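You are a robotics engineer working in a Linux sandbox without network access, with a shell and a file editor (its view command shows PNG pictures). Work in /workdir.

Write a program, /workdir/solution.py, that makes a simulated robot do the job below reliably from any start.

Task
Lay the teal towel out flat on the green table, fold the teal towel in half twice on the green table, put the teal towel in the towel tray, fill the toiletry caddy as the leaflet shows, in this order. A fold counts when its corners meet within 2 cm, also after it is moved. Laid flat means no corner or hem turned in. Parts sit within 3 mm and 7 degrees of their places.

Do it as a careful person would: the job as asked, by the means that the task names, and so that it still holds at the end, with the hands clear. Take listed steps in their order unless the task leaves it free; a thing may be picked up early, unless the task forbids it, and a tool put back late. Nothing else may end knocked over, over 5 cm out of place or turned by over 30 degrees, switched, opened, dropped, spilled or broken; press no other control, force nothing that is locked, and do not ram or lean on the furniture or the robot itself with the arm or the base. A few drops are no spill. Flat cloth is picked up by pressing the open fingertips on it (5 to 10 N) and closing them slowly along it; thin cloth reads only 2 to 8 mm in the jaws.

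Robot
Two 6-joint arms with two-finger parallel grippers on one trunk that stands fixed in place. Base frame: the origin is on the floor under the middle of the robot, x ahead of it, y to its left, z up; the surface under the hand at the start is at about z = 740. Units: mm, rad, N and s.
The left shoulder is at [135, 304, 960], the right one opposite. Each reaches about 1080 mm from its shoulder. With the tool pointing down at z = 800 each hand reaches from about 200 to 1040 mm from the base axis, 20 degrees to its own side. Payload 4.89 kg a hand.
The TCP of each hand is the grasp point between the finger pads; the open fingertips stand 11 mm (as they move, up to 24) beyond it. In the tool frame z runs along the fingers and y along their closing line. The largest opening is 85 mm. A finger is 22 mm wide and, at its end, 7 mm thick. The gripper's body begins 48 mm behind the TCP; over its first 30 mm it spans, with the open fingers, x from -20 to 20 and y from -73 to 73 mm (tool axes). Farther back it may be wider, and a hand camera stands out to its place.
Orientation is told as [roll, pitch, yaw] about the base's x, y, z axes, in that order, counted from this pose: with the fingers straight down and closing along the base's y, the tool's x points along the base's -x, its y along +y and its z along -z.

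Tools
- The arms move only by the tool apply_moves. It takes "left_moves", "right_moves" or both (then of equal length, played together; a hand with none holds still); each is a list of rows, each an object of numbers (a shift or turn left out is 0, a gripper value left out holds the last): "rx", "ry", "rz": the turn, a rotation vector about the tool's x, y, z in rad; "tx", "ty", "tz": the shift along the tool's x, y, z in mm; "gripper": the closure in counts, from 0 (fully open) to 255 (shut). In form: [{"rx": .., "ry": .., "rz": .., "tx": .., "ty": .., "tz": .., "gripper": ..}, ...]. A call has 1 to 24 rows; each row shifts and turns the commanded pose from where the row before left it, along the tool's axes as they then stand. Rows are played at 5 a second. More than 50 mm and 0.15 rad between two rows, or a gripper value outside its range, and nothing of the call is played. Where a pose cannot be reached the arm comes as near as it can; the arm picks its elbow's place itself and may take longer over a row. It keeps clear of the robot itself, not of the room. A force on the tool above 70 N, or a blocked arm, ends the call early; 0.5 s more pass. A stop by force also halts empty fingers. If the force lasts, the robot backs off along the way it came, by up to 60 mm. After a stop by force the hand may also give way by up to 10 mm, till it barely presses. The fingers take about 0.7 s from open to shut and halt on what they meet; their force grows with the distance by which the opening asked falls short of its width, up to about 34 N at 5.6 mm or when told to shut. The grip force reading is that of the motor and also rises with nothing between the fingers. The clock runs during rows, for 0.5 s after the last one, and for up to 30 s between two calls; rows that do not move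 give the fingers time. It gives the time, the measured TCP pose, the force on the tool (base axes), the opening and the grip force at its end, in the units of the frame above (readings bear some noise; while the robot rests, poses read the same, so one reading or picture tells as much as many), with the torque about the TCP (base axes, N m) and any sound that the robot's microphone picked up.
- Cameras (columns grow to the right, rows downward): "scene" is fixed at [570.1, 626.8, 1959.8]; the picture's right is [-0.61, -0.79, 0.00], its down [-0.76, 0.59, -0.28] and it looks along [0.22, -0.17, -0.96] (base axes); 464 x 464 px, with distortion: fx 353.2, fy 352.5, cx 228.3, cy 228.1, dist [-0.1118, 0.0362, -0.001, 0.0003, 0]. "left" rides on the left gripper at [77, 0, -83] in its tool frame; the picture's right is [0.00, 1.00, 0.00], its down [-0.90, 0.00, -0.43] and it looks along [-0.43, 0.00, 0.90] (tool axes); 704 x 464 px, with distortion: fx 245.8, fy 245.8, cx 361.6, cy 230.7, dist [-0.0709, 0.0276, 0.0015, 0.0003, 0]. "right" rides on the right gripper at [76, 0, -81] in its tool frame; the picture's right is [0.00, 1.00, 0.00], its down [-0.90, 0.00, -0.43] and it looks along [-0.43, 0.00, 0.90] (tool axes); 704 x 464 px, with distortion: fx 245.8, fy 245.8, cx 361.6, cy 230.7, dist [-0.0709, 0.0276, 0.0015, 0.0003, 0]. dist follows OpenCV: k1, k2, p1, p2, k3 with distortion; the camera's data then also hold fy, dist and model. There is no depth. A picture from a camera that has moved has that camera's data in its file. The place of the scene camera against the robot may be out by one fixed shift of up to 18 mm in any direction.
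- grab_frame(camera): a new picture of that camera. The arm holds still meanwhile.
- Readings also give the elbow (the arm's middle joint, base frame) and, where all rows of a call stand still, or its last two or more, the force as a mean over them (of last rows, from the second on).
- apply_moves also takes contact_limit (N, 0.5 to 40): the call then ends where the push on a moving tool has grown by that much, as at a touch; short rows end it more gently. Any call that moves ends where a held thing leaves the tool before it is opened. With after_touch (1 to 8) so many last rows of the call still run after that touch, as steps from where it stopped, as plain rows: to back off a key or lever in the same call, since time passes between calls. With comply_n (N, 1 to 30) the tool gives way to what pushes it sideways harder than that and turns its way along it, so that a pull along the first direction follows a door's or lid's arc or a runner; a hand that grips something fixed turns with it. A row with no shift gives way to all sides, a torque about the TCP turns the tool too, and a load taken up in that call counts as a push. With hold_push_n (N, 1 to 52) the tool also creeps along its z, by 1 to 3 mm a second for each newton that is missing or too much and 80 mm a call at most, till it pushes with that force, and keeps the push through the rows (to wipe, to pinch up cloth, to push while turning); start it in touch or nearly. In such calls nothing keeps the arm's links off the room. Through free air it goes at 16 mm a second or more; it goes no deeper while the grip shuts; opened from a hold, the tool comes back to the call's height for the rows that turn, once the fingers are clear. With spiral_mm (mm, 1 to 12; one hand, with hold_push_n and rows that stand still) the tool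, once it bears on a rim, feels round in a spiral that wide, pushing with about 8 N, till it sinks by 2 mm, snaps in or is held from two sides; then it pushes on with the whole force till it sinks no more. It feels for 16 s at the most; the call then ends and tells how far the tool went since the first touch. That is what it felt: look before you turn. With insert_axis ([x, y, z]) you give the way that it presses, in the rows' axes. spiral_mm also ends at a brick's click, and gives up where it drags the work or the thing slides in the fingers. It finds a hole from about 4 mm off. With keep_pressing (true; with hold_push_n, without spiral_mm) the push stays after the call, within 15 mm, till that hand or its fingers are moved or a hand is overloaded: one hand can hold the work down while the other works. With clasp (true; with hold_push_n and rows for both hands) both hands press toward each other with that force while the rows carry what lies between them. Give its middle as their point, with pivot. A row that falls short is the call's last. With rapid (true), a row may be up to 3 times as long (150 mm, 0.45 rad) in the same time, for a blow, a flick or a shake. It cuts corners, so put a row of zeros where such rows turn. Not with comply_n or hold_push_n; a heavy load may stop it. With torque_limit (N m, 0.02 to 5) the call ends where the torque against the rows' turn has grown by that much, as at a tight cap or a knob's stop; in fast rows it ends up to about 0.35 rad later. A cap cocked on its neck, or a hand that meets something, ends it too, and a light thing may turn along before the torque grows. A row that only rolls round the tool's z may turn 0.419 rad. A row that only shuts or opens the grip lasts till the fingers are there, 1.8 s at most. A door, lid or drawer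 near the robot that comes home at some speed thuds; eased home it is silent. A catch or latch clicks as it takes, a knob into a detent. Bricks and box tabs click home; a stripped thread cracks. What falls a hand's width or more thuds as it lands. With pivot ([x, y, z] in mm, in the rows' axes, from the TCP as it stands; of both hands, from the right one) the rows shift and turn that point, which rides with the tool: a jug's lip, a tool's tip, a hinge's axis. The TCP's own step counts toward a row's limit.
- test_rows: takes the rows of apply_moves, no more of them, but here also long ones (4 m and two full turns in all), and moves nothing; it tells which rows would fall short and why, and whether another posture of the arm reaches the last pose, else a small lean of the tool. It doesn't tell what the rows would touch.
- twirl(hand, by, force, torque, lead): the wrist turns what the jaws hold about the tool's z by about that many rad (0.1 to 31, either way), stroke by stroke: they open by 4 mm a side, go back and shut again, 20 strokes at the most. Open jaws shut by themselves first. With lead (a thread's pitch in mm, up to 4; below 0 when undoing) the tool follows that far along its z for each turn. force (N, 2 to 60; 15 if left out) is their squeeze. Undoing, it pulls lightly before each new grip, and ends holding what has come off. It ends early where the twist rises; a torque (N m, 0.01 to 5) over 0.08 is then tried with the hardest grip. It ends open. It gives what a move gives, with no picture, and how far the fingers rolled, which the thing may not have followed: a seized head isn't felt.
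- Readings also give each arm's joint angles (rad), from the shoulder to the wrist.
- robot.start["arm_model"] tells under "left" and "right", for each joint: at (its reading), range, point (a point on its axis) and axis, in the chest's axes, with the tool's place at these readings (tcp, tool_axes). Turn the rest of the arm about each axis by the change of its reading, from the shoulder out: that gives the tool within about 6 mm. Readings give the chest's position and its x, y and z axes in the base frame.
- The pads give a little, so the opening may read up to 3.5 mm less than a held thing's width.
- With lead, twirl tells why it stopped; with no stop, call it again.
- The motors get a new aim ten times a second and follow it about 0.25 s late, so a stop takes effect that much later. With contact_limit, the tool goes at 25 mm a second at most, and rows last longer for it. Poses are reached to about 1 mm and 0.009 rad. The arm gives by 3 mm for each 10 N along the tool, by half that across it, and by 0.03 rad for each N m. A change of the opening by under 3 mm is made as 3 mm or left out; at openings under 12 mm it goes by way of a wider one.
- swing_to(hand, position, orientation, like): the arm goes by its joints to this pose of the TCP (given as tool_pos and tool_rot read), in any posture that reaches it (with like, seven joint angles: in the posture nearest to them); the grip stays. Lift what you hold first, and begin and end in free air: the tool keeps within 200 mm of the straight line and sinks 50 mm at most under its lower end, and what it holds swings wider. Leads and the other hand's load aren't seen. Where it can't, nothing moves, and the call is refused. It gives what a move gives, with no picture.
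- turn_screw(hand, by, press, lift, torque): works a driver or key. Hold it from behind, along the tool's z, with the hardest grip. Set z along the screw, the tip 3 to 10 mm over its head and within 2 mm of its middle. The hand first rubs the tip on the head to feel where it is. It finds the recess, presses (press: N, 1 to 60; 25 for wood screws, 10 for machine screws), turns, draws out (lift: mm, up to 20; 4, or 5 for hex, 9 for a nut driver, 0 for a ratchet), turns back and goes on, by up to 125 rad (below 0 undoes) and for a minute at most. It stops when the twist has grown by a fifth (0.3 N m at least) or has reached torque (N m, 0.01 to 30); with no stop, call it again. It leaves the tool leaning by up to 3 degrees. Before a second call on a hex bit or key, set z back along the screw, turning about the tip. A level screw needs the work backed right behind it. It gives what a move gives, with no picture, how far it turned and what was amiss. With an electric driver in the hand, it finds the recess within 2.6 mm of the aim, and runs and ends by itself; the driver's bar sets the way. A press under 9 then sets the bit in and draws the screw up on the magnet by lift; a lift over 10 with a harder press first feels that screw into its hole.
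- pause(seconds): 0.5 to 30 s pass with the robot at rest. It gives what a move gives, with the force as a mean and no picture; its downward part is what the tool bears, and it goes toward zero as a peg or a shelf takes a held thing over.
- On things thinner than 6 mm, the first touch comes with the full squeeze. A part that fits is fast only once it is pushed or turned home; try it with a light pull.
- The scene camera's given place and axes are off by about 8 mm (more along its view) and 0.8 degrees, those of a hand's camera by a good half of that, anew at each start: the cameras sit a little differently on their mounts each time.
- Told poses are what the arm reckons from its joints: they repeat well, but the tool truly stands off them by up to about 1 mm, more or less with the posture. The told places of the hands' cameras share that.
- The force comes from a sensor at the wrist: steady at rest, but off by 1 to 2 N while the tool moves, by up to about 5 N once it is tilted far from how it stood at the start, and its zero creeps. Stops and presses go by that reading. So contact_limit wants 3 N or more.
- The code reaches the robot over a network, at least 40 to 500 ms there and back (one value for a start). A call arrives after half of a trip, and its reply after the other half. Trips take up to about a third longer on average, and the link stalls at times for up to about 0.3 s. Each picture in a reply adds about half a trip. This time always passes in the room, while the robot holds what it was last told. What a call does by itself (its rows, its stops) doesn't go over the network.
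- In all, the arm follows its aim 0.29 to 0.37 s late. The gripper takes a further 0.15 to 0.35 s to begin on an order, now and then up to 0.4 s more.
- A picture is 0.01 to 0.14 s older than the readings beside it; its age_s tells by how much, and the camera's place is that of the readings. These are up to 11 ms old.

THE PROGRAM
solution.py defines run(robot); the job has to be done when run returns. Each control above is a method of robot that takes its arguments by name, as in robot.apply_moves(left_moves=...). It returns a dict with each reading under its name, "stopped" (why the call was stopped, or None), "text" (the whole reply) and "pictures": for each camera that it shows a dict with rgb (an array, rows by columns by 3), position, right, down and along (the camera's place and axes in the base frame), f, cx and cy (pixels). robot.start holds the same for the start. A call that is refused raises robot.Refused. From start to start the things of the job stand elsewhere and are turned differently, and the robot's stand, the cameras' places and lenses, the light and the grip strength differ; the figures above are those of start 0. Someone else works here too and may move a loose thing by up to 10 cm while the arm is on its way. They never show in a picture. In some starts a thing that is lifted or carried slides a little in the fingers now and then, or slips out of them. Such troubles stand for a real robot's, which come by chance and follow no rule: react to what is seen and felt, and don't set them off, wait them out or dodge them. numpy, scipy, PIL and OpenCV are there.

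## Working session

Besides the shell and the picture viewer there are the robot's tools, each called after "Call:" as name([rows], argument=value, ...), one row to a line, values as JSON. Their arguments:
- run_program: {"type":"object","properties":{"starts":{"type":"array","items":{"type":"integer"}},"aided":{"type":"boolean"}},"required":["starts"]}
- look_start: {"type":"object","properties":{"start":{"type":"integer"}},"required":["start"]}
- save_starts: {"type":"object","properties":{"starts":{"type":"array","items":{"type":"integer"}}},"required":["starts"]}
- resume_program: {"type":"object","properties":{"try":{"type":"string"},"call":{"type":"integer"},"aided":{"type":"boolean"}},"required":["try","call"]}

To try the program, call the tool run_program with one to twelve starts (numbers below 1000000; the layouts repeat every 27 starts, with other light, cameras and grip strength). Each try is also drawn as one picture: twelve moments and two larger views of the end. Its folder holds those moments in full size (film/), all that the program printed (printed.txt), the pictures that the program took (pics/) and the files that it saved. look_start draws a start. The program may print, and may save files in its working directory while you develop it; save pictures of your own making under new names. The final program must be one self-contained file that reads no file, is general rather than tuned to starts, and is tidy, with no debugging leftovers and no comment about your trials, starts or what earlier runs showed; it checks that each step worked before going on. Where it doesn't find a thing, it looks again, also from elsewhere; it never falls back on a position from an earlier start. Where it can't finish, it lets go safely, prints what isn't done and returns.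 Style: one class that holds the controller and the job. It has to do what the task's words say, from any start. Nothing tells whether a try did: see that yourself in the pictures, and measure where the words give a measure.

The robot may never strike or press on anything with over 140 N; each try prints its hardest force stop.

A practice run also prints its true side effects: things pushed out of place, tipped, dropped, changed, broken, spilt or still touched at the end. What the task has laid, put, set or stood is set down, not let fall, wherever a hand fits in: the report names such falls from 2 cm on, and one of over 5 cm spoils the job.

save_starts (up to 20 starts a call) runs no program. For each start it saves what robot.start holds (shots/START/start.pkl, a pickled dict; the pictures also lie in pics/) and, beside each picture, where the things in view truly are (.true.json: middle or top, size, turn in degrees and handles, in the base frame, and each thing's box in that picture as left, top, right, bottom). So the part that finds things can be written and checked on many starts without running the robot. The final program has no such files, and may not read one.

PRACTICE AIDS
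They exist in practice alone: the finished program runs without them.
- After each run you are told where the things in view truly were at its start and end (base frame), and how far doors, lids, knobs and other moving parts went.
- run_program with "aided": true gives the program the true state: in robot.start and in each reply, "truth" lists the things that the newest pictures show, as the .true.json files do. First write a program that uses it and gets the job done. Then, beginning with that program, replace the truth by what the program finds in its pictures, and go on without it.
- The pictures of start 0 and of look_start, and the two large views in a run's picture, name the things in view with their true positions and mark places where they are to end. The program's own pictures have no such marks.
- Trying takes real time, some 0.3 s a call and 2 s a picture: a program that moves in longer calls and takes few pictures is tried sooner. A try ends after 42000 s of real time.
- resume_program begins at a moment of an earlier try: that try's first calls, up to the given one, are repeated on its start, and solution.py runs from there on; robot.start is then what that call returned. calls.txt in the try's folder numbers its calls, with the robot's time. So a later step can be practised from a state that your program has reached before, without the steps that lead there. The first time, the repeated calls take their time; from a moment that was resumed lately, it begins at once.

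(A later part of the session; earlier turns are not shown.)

View /tmp/m.png

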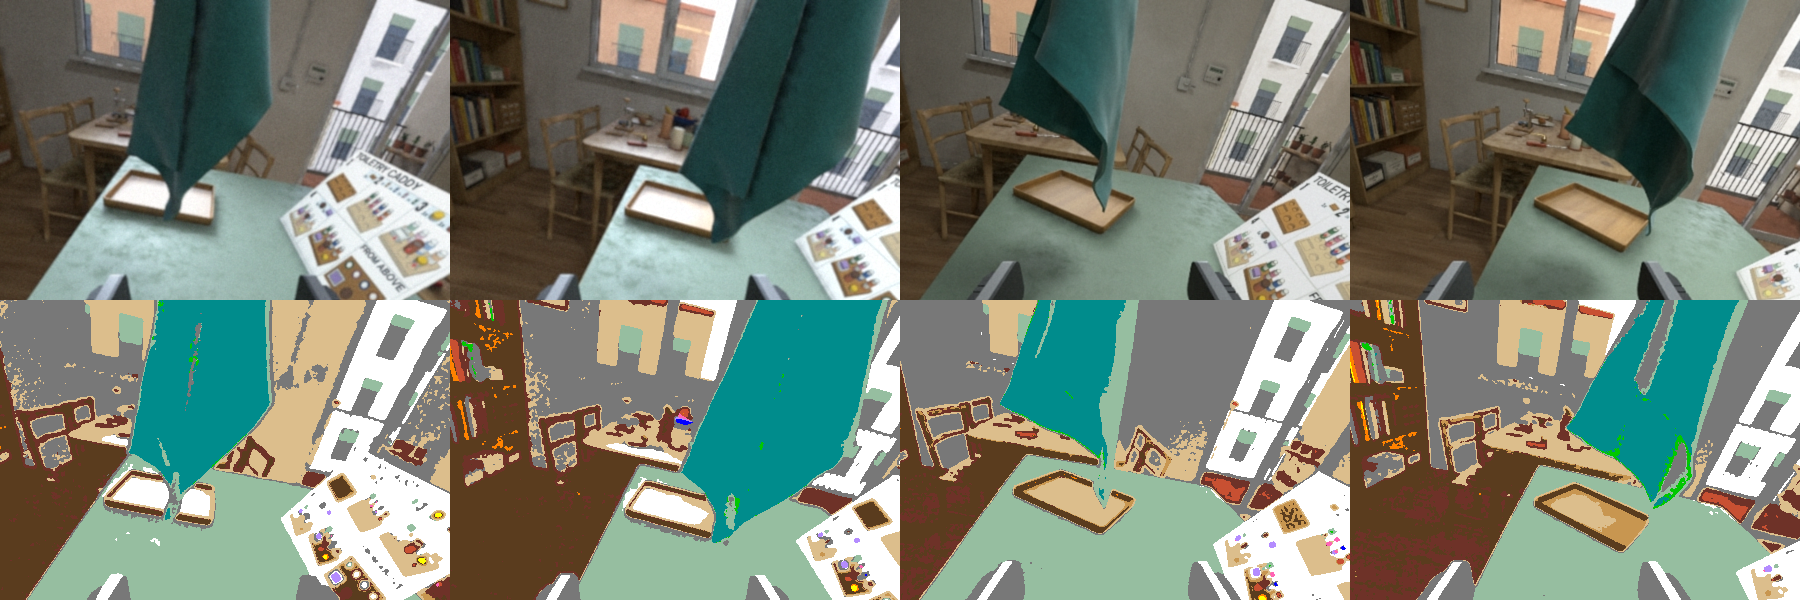

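```bash
cd /workdir; wc -l src/*.py dev/*.py; cat src/00_head.py
```

```text
   327 src/00_head.py
    71 src/10_motion.py
   144 src/20_see.py
   415 src/30_towel.py
    40 src/35_job.py
   181 src/40_caddy.py
   131 dev/base.py
    32 dev/e1.py
    49 dev/e10.py
    41 dev/e11.py
    42 dev/e12.py
    62 dev/e13.py
    71 dev/e14.py
    31 dev/e15.py
    57 dev/e16.py
    38 dev/e17.py
    25 dev/e18.py
    22 dev/e19.py
    25 dev/e2.py
    27 dev/e3.py
    14 dev/e4.py
    29 dev/e5.py
    24 dev/e6.py
    33 dev/e7.py
    10 dev/e8.py
    31 dev/e9.py
    19 dev/labels.py
    12 dev/lane.py
    19 dev/lay.py
    10 dev/layouts.py
    13 dev/map.py
    54 dev/mock.py
    12 dev/mont.py
    14 dev/r1.py
     4 dev/r2.py
    11 dev/reachtab.py
    14 dev/t1.py
    44 dev/tail1.py
    53 dev/tail2.py
     9 dev/traytab.py
   121 dev/v1.py
    30 dev/v2.py
    23 dev/v3.py
    51 dev/v4.py
    14 dev/v5.py
    19 dev/vis.py
  2518 total
"""Lay a towel flat, fold it twice, put it in its tray and fill a toiletry caddy.

Lengths are in mm and angles in rad. Towel work is planned in table coordinates (u, v):
u runs along the near edge toward the tray, v runs into the table from that edge.
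"""
import itertools
import math
from collections import namedtuple

import cv2
import numpy as np
from scipy import ndimage, optimize
from scipy.spatial.transform import Rotation

PI = math.pi
UP = np.array([0.0, 0.0, 1.0])

# Robot
HANDS = ('left', 'right')
TOOL_DOWN = np.diag([-1.0, 1.0, -1.0])
ARM_BASE = {'left': np.array([60.0, 420.0, 960.0]), 'right': np.array([60.0, -420.0, 960.0])}
MAX_STRETCH = 812.0
MAX_WRIST = 2.9
TIP = 24.0

# Colours as log(R/G), log(B/G), log(G), each relative to the table top
PALETTE = {
    'table': (0, 0, -.1), 'teal': (-.39, .11, -.4), 'board': (.23, -.11, -.1), 'wood': (.33, -.28, 0),
    'dark wood': (.38, -.38, -.8), 'white': (.12, .1, .3), 'grey': (.1, .05, -.5), 'green': (-.27, -.24, -.45),
    'pink': (.53, .22, -.3), 'blue': (-.33, .5, -.5), 'orange': (.6, -.62, -.3), 'lavender': (.24, .38, 0),
    'yellow': (.27, -1, .1), 'terracotta': (.52, -.15, -.25), 'brown': (.41, -.13, -.68)}

# Towel and tray
TOWEL_WIDTH = 295.0
TOWEL_LENGTH = 410.0
LAYER = 5.0
INSET = 16.0
FOLDED_SIZES = {1: (300.0, 203.0), 2: (207.0, 148.0)}
WHOLE_LANE = (-20, 230), 420, 1
TRAY_INSIDE = (228.0, 288.0)
TRAY_HEIGHT = 28.0
MAP_PITCH = 1.5
MAP = np.stack(np.meshgrid(np.arange(-360, 640, MAP_PITCH), np.arange(-90, 600, MAP_PITCH)), -1)

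# inward: the direction that halves the corner; flaw: how far it is from a sharp right angle between straight edges
Corner = namedtuple('Corner', 'point inward flaw')
Shape = namedtuple('Shape', 'line corners area')

# Caddy: x runs from the leaflet's left to its right, y from front to back
BOARD_HEIGHT = 9.0
CADDY_SIZE = (200.0, 122.0)
CADDY_HEIGHT = 20.0
POCKET_DEPTH = 10.0
POCKET_PLAY = 1.2
BOTTLE_WIDTH = 30.0
BOTTLE_BODY = 62.0

# top: diameter or sides of the top face; foot: the same of what enters a pocket;
# hold: how far the fingertips reach down from the top; seat: height of the foot over the pocket's floor
Part = namedtuple('Part', 'name colour top foot height hold place seat')
PARTS = (
    Part('shampoo', 'green', (22,), (30,), 77, 12, (-72, 35), 0),
    Part('conditioner', 'pink', (22,), (30,), 77, 12, (-24, 35), 0),
    Part('shower gel', 'blue', (22,), (30,), 77, 12, (24, 35), 0),
    Part('body lotion', 'orange', (22,), (30,), 77, 12, (72, 35), 0),
    Part('lip balm tin', 'yellow', (34,), (34,), 23, 8, (72, -27), 0),
    Part('cotton bud pot', 'terracotta', (40,), (40,), 50, 18, (14, -27), 0),
    Part('soap dish', 'white', (58, 46), (58, 46), 20, 6.5, (-60, -27), 0),
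    Part('pot lid', 'brown', (42,), None, 17, 7, (14, -27), 42),
    Part('soap', 'lavender', (44, 32), None, 19, 7, (-60, -27), 4))
BOTTLES = PARTS[:4]


# ---------------------------------------------------------------- geometry

def wrap(angle, period=2 * PI):
    return (angle + period / 2) % period - period / 2


def unit(angle):
    return np.stack([np.cos(angle), np.sin(angle)], -1)


def bearing(vector):
    return math.atan2(vector[1], vector[0])


def norm(vectors):
    return np.linalg.norm(vectors, axis=-1)


def turned(points, angle):
    cos, sin = math.cos(angle), math.sin(angle)
    return np.asarray(points, float) @ np.array([[cos, sin], [-sin, cos]])


def placed(spot, points):
    """Points given in the axes of a spot (x, y, turn), in the axes that the spot is given in."""
    return spot[:2] + turned(points, spot[2])


def raised(points, z):
    points = np.asarray(points, float)
    return np.concatenate([points, np.broadcast_to(z, points.shape[:-1])[..., None]], -1)


def grid(centre, half, pitch):
    steps = np.arange(-half, half + pitch / 2, pitch)
    return np.stack(np.meshgrid(steps, steps), -1) + centre


def outline(size, count=32):
    """Points and outward normals of a circle (one size) or a rectangle (two), about the origin."""
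    if len(size) == 1:
        normals = unit(np.arange(count) * 2 * PI / count)
        return normals * size[0] / 2, normals
    normals = np.repeat(unit(np.arange(4) * PI / 2), count // 4, 0)
    sideways = np.tile(np.linspace(-.7, .7, count // 4), 4)[:, None] * turned(normals, PI / 2)
    return (normals + sideways) * size / 2, normals


def outside(points, size):
    """How far points lie outside a circle or rectangle about the origin; negative within."""
    if len(size) == 1:
        return norm(points) - size[0] / 2
    return (np.abs(points) - np.divide(size, 2)).max(-1)


def fingertip(opening):
    """How far the fingertips stand beyond the TCP."""
    return np.interp(opening, (23, 44, 58, 85), (24.3, 22.4, 19.8, 11.4))


def attitude(yaw, lean=(0, 0)):
    """Tool axes for a yaw and a lean (a level vector: where the fingers tilt to, and by how much)."""
    turn = Rotation.from_rotvec([lean[1], -lean[0], 0]) * Rotation.from_rotvec([0, 0, yaw])
    return turn.as_matrix() @ TOOL_DOWN


def posture(hand, position, axes):
    """Stretch of the arm, the bearing of its first joint and the turn of its last one for a tool pose."""
    wrist = position - 242 * axes[:, 2] - ARM_BASE[hand]
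    radius = math.sqrt(max(wrist[0] ** 2 + wrist[1] ** 2 - 134 ** 2, 1))
    swing = bearing(wrist) + math.atan2(134, radius) * (1 if hand == 'left' else -1)
    ahead = raised(unit(swing), 0)
    link = np.cross(axes[:, 2], np.cross(UP, ahead))
    link /= norm(link)
    turn = math.atan2(np.cross(link, axes[:, 0]) @ axes[:, 2], -link @ axes[:, 0])
    return math.hypot(radius - 100 * link @ ahead, wrist[2] - 100 * link[2]), swing, turn


def coordinates(hand, position, axes):
    """A pose as position, yaw and lean, the yaw unwrapped so that blending stays in the wrist's range."""
    level = norm(axes[:2, 2])
    lean = axes[:2, 2] * math.atan2(level, -axes[2, 2]) / max(level, 1e-9)
    spin = (attitude(0, lean) @ TOOL_DOWN).T @ axes @ TOOL_DOWN
    yaw = sum(posture(hand, position, axes)[1:])
    return np.r_[position, yaw + wrap(bearing(spin[:, 0]) - yaw), lean]


def azimuth(hand, point):
    return bearing(point[:2] - ARM_BASE[hand][:2])


def distance(hand, point):
    return norm(point[..., :2] - ARM_BASE[hand][:2])


def within_reach(hand, position, axes):
    """The pose, drawn toward the arm's base as far as the arm's length asks."""
    while posture(hand, position, axes)[0] > MAX_STRETCH + 2 and distance(hand, position) > 300:
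        position = position - raised(2 * unit(azimuth(hand, position)), 0)
    return position, axes


def aim(hand, tip, yaw, toward, lean=0.0):
    """The pose with the fingertips at a point that leans toward a bearing no more than it has to."""
    for lean in np.arange(lean, max(lean + .01, 1.3), .02):
        axes = attitude(yaw, lean * unit(toward))
        position = tip - TIP * axes[:, 2]
        if posture(hand, position, axes)[0] < MAX_STRETCH:
            break
    return position, axes


def outward(hand, tip, lean=0.0, roll=0.0):
    """The pose that reaches farthest: leaning away from the arm's base, the camera on top unless rolled."""
    for aside in np.arange(.08, .5, .02):
        toward = azimuth(hand, tip) + (-aside if hand == 'left' else aside)
        pose = aim(hand, tip, toward + PI + roll, toward, lean)
        if abs(posture(hand, *pose)[2]) < MAX_WRIST + .04:
            break
    return pose


# ---------------------------------------------------------------- pictures

def remounted(view, error):
    """The view with its camera shifted and turned by a mount error, in the camera's own axes."""
    position, axes = view['told']
    return dict(view, position=position + error[:3] @ axes, axes=Rotation.from_rotvec(error[3:]).as_matrix() @ axes)


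def project(view, points):
    local = (points - view['position']) @ view['axes'].T
    depth = np.maximum(local[..., 2], 1e-3)
    x, y = local[..., 0] / depth, local[..., 1] / depth
    k1, k2, p1, p2, k3 = view['dist']
    r2 = x * x + y * y
    gain = 1 + k1 * r2 + k2 * r2 ** 2 + k3 * r2 ** 3
    pixels = np.stack([view['cx'] + view['f'] * (x * gain + 2 * p1 * x * y + p2 * (r2 + 2 * x * x)),
                       view['cy'] + view['fy'] * (y * gain + 2 * p2 * x * y + p1 * (r2 + 2 * y * y))], -1)
    return np.where(r2[..., None] < 4, pixels, -1e4)


def sample(view, image, points):
    """An image's values where points (rows by columns by 3) appear; NaN where they are out of sight."""
    return cv2.remap(image, project(view, points).astype(np.float32), None, cv2.INTER_LINEAR,
                     borderMode=cv2.BORDER_CONSTANT, borderValue=(np.nan,) * 4)


def share(views, colours, points):
    """In what share of the views that see them the points have one of these colours."""
    wanted = [list(PALETTE).index(colour) for colour in colours]
    seen = np.array([sample(view, np.where(view['hidden'], np.nan, np.isin(view['label'], wanted)).astype(np.float32),
                            points) for view in views])
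    return np.nansum(seen, 0) / np.maximum(np.isfinite(seen).sum(0), 1)


def find_edges(view, points, normals, reach, rising):
    """Search across an outline for its edge; gives which points have one, its pixels and its pixel normals."""
    steps = np.arange(-reach - .5, reach + .6, .25)
    profiles = sample(view, view['contrast'], points[:, None] + steps[:, None] * normals[:, None])
    slopes = ndimage.gaussian_filter1d(np.nan_to_num(profiles), 2, axis=1, order=1, mode='nearest') * 4
    strength = slopes[..., 0] if rising else norm(slopes)
    rows, best = np.arange(len(points)), strength[:, 2:-2].argmax(1) + 2
    before, peak, after = (strength[rows, best + shift] for shift in (-1, 0, 1))
    found = np.isfinite(profiles).all((1, 2)) & (peak >= np.maximum(before, after)) & (peak > (2 if rising else 5))
    offsets = steps[best] + .125 * np.clip((before - after) / (before - 2 * peak + after - 1e-9), -1, 1)
    edge = (points + offsets[:, None] * normals)[found]
    pixels = project(view, edge)
    across = turned(project(view, edge + .1 * np.cross(normals[found], UP)) - pixels, PI / 2)
    return found, pixels, across / norm(across)[:, None]


def fit_outline(views, model, guess, slack, reaches, rising=False, far_side=False, mount=False):
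    """Fit model(parameters) -> (points, normals) to the edges in the views.

    slack holds each parameter's expected spread about the guess. With mount, the last six parameters
    are the camera's mount error. Gives the parameters and the share of the outline that agrees.
    """
    def cameras(x):
        return [remounted(view, x[-6:]) for view in views] if mount else views

    def misses(x):
        points = model(x)[0]
        return np.concatenate([((project(view, points[used]) - pixels) * across).sum(1)
                               for view, (used, pixels, across) in zip(cameras(x), edges)])

    fitted = guess = np.array(guess, float)
    for reach in reaches:
        points, normals = model(fitted)
        edges, sought = [], 0
        for view in cameras(fitted):
            sight = points - view['position']
            facing = (sight * normals).sum(1) > -.08 * norm(sight) if far_side else np.ones(len(points), bool)
            used = np.flatnonzero(facing & np.isfinite(sample(view, view['contrast'], points[None])[0, :, 0]))
            if len(used):
                found, pixels, across = find_edges(view, points[used], normals[used], reach, rising)
                edges.append((used[found], pixels, across))
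            else:
                edges.append((used, np.zeros((0, 2)), np.zeros((0, 2))))
            sought += len(used)
        fitted = optimize.least_squares(lambda x: np.r_[misses(x), (x - guess) / slack * .3], fitted, x_scale=slack,
                                        loss='cauchy', f_scale=reach / 3).x
    return fitted, (np.abs(misses(fitted)) < .7).sum() / max(sought, 24)


def flat_model(points, normals):
    """Model of a level outline with the parameters x, y, z, yaw."""
    return lambda x: (raised(turned(points, x[3]) + x[:2], x[2]), raised(turned(normals, x[3]), 0))


def match(area, size, pitch):
    """For each cell, how well an area fills a circle or rectangle there and ends around it, and at what yaw."""
    cells = grid(0, pitch * math.ceil((norm(size) / 2 + 7) / pitch), pitch)
    yaws = np.arange(0, PI, PI / 24) if len(size) == 2 else [0.0]
    scores = []
    for yaw in yaws:
        gap = outside(turned(cells, -yaw), size)
        within, around = gap < -1, (gap > 1.5) & (gap < 6)
        scores.append(cv2.filter2D(area, -1, within / within.sum() - around / around.sum(), borderType=cv2.BORDER_CONSTANT))
    return np.max(scores, 0), np.asarray(yaws)[np.argmax(scores, 0)]


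def largest(mask):
    labels, count = ndimage.label(mask)
    return labels == np.bincount(labels[mask]).argmax() if count else mask


def straight_line(points):
    """A point on the line through some points, its direction from the first to the last, and their scatter."""
    centre = points.mean(0)
    _, spread, axes = np.linalg.svd(points - centre, full_matrices=False)
    return centre, axes[0] * np.sign(axes[0] @ (points[-1] - points[0])), spread[1] / math.sqrt(len(points))


def trace(mask):
    """The outline, the convex corners and the area of the largest patch in a mask over MAP."""
    mask = largest(ndimage.binary_opening(mask))
    if mask.sum() < 1500:
        return None
    columns, rows = max(cv2.findContours(mask.astype(np.uint8), cv2.RETR_EXTERNAL, cv2.CHAIN_APPROX_NONE)[0], key=len)[:, 0].T
    line = ndimage.gaussian_filter1d(MAP[rows, columns], 1, axis=0, mode='wrap')
    run = np.cumsum(norm(line - np.roll(line, 1, 0)))
    line = np.stack([np.interp(np.arange(0, run[-1], 2), run, axis, period=run[-1]) for axis in line.T], -1)
    before, after = line - np.roll(line, 9, 0), np.roll(line, -9, 0) - line
    bend = np.arctan2((turned(before, -PI / 2) * after).sum(1), (before * after).sum(1))
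    corners = []
    for index in np.flatnonzero((bend > .8) & (bend == ndimage.maximum_filter1d(bend, 19, mode='wrap'))):
        (a, along_a, rough_a), (b, along_b, rough_b) = (
            straight_line(line[(index + side * np.arange(4, 24)) % len(line)]) for side in (-1, 1))
        point = a + along_a * np.linalg.lstsq(np.c_[along_a, -along_b], b - a, rcond=None)[0][0]
        blunt = norm(line - point).min()
        flaw = 12 * abs(along_a @ along_b) + 3 * (rough_a + rough_b) + blunt
        corners.append(Corner(point if blunt < 10 else line[index], unit(bearing(along_a + along_b)), flaw))
    return Shape(line, corners, cv2.contourArea(line.astype(np.float32)))
```

```bash
cd /workdir; cat src/10_motion.py src/20_see.py
```

```text
class Housekeeper:
    """Controls the robot and does the job."""

    def __init__(self, robot):
        self.robot = robot
        self.reading = robot.start
        self.mount = {camera: np.zeros(6) for camera in (*HANDS, 'scene')}
        self.tints = dict.fromkeys(self.mount, (0, np.float32([-.13, -.1, 5.2])))
        self.table_z = 740.0
        self.origin = self.heading = self.board = self.caddy = self.tray = self.loose_corner = None
        self.towel_view = WHOLE_LANE
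        self.taken = np.zeros(MAP.shape[:2], bool)
        self.last_seen = {}
        self.seated = set()

    # ------------------------------------------------------------ moving

    def pose(self, hand):
        rotation = Rotation.from_euler('xyz', self.reading[hand + '_tool_rot'])
        return np.array(self.reading[hand + '_tool_pos'], float), rotation.as_matrix() @ TOOL_DOWN

    def opening(self, hand):
        return self.reading[hand + '_opening']

    def play(self, rows, **options):
        """Play rows, given by hand; False if a call was stopped."""
        for first in range(0, len(next(iter(rows.values()))), 24):
            moves = {hand + '_moves': rows[hand][first:first + 24] for hand in rows}
            self.reading = self.robot.apply_moves(**moves, **options)
            if self.reading['stopped']:
                return False
        return True

    def move(self, *stations, step=45.0, opening=None, rest=1, **options):
        """Go through stations, each a dict of hand: (position, axes); False if stopped on the way."""
        rows = {hand: [] for hand in stations[0]}
        at = {hand: self.pose(hand) for hand in rows}
        grip = {} if opening is None else {'gripper': round((85 - opening) * 3)}
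        for station in stations:
            legs = {hand: (coordinates(hand, *at[hand]), coordinates(hand, *within_reach(hand, *station[hand]))) for hand in rows}
            count = max(math.ceil(max(norm(b[:3] - a[:3]) / step, norm(b[3:] - a[3:]) / .14, .1)) for a, b in legs.values())
            for hand, (a, b) in legs.items():
                for blend in np.linspace(a, b, count + 1)[1:]:
                    position, axes = at[hand]
                    at[hand] = blend[:3], attitude(blend[3], blend[4:])
                    change = np.r_[(blend[:3] - position) @ axes, Rotation.from_matrix(axes.T @ at[hand][1]).as_rotvec()]
                    rows[hand].append(dict(zip(('tx', 'ty', 'tz', 'rx', 'ry', 'rz'), change.tolist()), **grip))
        return self.play({hand: rows[hand] + [{}] * rest for hand in rows}, **options)

    def shift(self, hands, offset, **options):
        return self.move({hand: (self.pose(hand)[0] + offset, self.pose(hand)[1]) for hand in hands}, **options)

    def set_fingers(self, hands, opening):
        self.play({hand: [{'gripper': round((85 - opening) * 3)}] for hand in hands})

    def go(self, position, axes, **options):
        return self.move({'left': (position, axes)}, **options)

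    def park(self, hand):
        """Raise a hand and take it back beside the robot."""
        position, axes = self.pose(hand)
        home = raised(ARM_BASE[hand][:2] + (380, 100 if hand == 'left' else 0), self.table_z + 330)
        inward = (home - position) * (1, 1, 0) * .1
        self.move({hand: (raised((position + inward)[:2], max(position[2], self.table_z + 220)), axes)},
                  {hand: (home, attitude(0 if hand == 'left' else 1.5))}, opening=85, rest=0)

    def can_turn_to(self, xy, yaw):
        """Whether the left wrist reaches this yaw with the tool upright."""
        return abs(posture('left', raised(xy, 900), attitude(yaw))[2]) < MAX_WRIST

    # ------------------------------------------------------------ looking

    def world(self, uv, height=0.0):
        """Base-frame points from table coordinates and a height over the table."""
        return raised(self.origin + turned(np.multiply(uv, (1, -1)), self.heading), self.table_z + np.asarray(height))

    def on_table(self, points):
        return turned(np.asarray(points)[..., :2] - self.origin, -self.heading) * (1, -1)

    def look(self, camera='left'):
        picture = self.robot.grab_frame(camera=camera)['pictures'][camera]
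        told = picture['position'], np.array([picture['right'], picture['down'], picture['along']])
        view = remounted(dict(picture, told=told), self.mount[camera])
        view['hidden'] = self.gripper_mask(camera, view)
        rgb = cv2.GaussianBlur(picture['rgb'].astype(np.float32), (0, 0), .7)
        tint = np.log(rgb + 6) @ np.float32([[1, 0, 0], [-1, -1, 1], [0, 1, 0]])
        tint -= self.table_tint(camera, view, tint)
        view['label'] = np.argmin([norm((tint - np.float32(colour)) * np.float32([1, 1, .22])) for colour in PALETTE.values()], 0)
        tint[view['hidden']] = rgb[view['hidden']] = np.nan
        view['tint'] = tint
        view['contrast'] = rgb @ np.float32([[1, .3, 1, 0], [0, .3, -1, -1], [-.5, .3, 0, 1]])
        return view

    def table_tint(self, camera, view, tint):
        """The commonest greenish tint at the table's height, from the camera's widest view so far."""
        seen = sample(view, tint, raised(grid((900, 200), 1100, 30), self.table_z)).reshape(-1, 3)
        seen = seen[(seen[:, 0] + seen[:, 1] < -.07) & (np.abs(seen[:, 0] - seen[:, 1]) < .4) & (seen[:, 2] > 4.6)]
        alike = norm(seen[:, None, :2] - seen[:, :2]) < .035
        if len(seen) and alike.sum(1).max() > self.tints[camera][0]:
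            self.tints[camera] = alike.sum(1).max(), np.median(seen[alike[alike.sum(1).argmax()]], 0)
        return self.tints[camera][1]

    def gripper_mask(self, camera, view):
        """The pixels of a hand's camera that its own fingers and palm hide."""
        mask = np.zeros(view['rgb'].shape[:2], np.uint8)
        if camera in HANDS:
            position, axes = self.pose(camera)
            margin = 2 if self.mount[camera].any() else 8
            inner, tip = self.opening(camera) / 2, fingertip(self.opening(camera))
            finger = np.array([(inner - margin, tip + margin), (inner + 10 + margin, tip + margin),
                               (inner - margin, tip - 45), (inner + 40 + margin, tip - 46), (85, -62), (25, -62)])
            for profile in (finger, finger * (-1, 1), [(-45, -46), (45, -46), (-45, -62), (45, -62)]):
                corners = np.array([(x, y, z) for y, z in profile for x in (-12 - margin, 14 + margin)])
                pixels = project(view, position + corners @ axes.T)
                cv2.fillConvexPoly(mask, cv2.convexHull(pixels[pixels[:, 0] > -5e3].astype(np.int32)), 1)
        return mask > 0

    def look_at(self, target, span, turn, lean=0.0, opening=85):
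        """A picture from the left hand a span away from a target; turn is the wrist's, lean is away from the camera."""
        yaw = azimuth('left', target) + .2 + turn
        axes = attitude(yaw, -lean * unit(yaw + PI * (abs(turn) < 2)))
        position = target - axes @ (np.array([-.2, 0, .98]) * span + (77, 0, -83))
        self.go(position, axes, opening=opening, rest=2)
        return self.look()

    def find_table(self):
        """Set table coordinates from the scene camera."""
        for _ in range(3):
            for hand in HANDS:
                self.park(hand)
            view = self.look('scene')
            cells = grid((900, 200), 1100, 5)
            tint = sample(view, view['tint'], raised(cells, self.table_z))
            top = largest(ndimage.binary_opening((norm(tint[..., :2]) < .06) & (np.abs(tint[..., 2]) < .6), iterations=2))
            if not top.any():
                continue
            centre, sides, degrees = cv2.minAreaRect(cells[top].astype(np.float32))
            if min(sides) > 500:
                inward = math.radians(degrees + 90 * (sides[0] > sides[1]))
                inward += PI * (unit(inward) @ centre < 0)
                self.heading = wrap(inward + PI / 2)
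                self.origin = centre - unit(inward) * min(sides) / 2
                return view
        raise RuntimeError('the table was not found')

    def table_patch(self, view, side):
        """The middle of the wooden thing that stands on one side of the table's near half (+1: toward u)."""
        cells = grid((side * 330, 310), 300, 5)
        wooden = share([view], ('board', 'wood', 'dark wood', 'orange'), self.world(cells, 10)) > .5
        labels, count = ndimage.label(ndimage.binary_opening(ndimage.binary_closing(wooden, iterations=2), iterations=4))
        if not count:
            return np.array([side * 330.0, 210.0])
        return cells[labels == np.bincount(labels[labels > 0]).argmax()].mean(0)

    # ------------------------------------------------------------ the caddy's place, and the camera's

    def caddy_outline(self):
        """Edges of the caddy's top that are in the open, with normals that point onto the wood."""
        points, normals = outline(CADDY_SIZE, 48)
        edges = [(points, -normals)]
        for part in PARTS:
            if part.foot and part not in self.seated:
                points, normals = outline(np.add(part.foot, POCKET_PLAY))
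                edges.append((points + part.place, normals))
        return tuple(np.vstack(column) for column in zip(*edges))

    def search_caddy(self, view):
        """The caddy's rough x, y, z, yaw in one view, wherever and however it stands."""
        top = self.table_z + BOARD_HEIGHT + CADDY_HEIGHT
        cells = grid(view['position'][:2], 360, 2)
        slopes = np.gradient(sample(view, view['contrast'], raised(cells, top))[..., 0])[::-1]
        slopes = [cv2.GaussianBlur(np.nan_to_num(slope / (np.hypot(*slopes) + 4)), (0, 0), 1) for slope in slopes]
        points, normals = self.caddy_outline()
        best = -1, None
        for yaw in np.arange(-PI, PI, PI / 60):
            columns, rows = np.round(turned(points, yaw) / 2).astype(int).T + 60
            score = 0
            for slope, weights in zip(slopes, turned(normals, yaw).T):
                kernel = np.zeros((121, 121), np.float32)
                np.add.at(kernel, (rows, columns), weights / len(points))
                score = score + cv2.filter2D(slope, -1, kernel, borderType=cv2.BORDER_CONSTANT)
            if score.max() > best[0]:
                best = score.max(), np.r_[cells.reshape(-1, 2)[score.argmax()], top, yaw]
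        return best[1]

    def calibrate(self, near):
        """Look at the caddy from several sides, and fit its place together with the hand camera's mount error."""
        model = flat_model(*self.caddy_outline())
        for offset in ((0, 60), (0, 160), (-120, 60), (0, -40)):
            view = self.look_at(self.world(near + offset), 330, PI / 2)
            caddy, agreement = fit_outline([view], model, self.search_caddy(view), (9, 9, 9, .1), (5, 3, 2), rising=True)
            if agreement < .5:
                continue
            views = [view] + [self.look_at(caddy[:3], 210, turn, lean)
                              for turn, lean in ((2.5, 0), (.5, 0), (.5, .5), (-1.3, .5), (-1.7, 0))]
            fitted, agreement = fit_outline(views, model, np.r_[caddy, np.zeros(6)], (9, 9, 9, .1, 9, 9, 9, .02, .02, .02),
                                            (9, 9, 5, 3, 2, 1.5), rising=True, mount=True)
            if agreement > .6:
                self.caddy, self.mount['left'] = fitted[:4], fitted[4:]
                self.table_z = self.caddy[2] - CADDY_HEIGHT - BOARD_HEIGHT
                return
        raise RuntimeError('the caddy was not found')

    def track_caddy(self, views):
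        """Update the caddy's place from views of it; False if it is not to be seen."""
        model = flat_model(*self.caddy_outline())
        for search in (False, True):
            guess = self.search_caddy(views[-1]) if search else self.caddy
            fitted, agreement = fit_outline(views, model, guess, (5, 5, .3, .05), (3, 2, 1.2), rising=True)
            if agreement > .4:
                self.caddy = fitted
                return True
        return False
```

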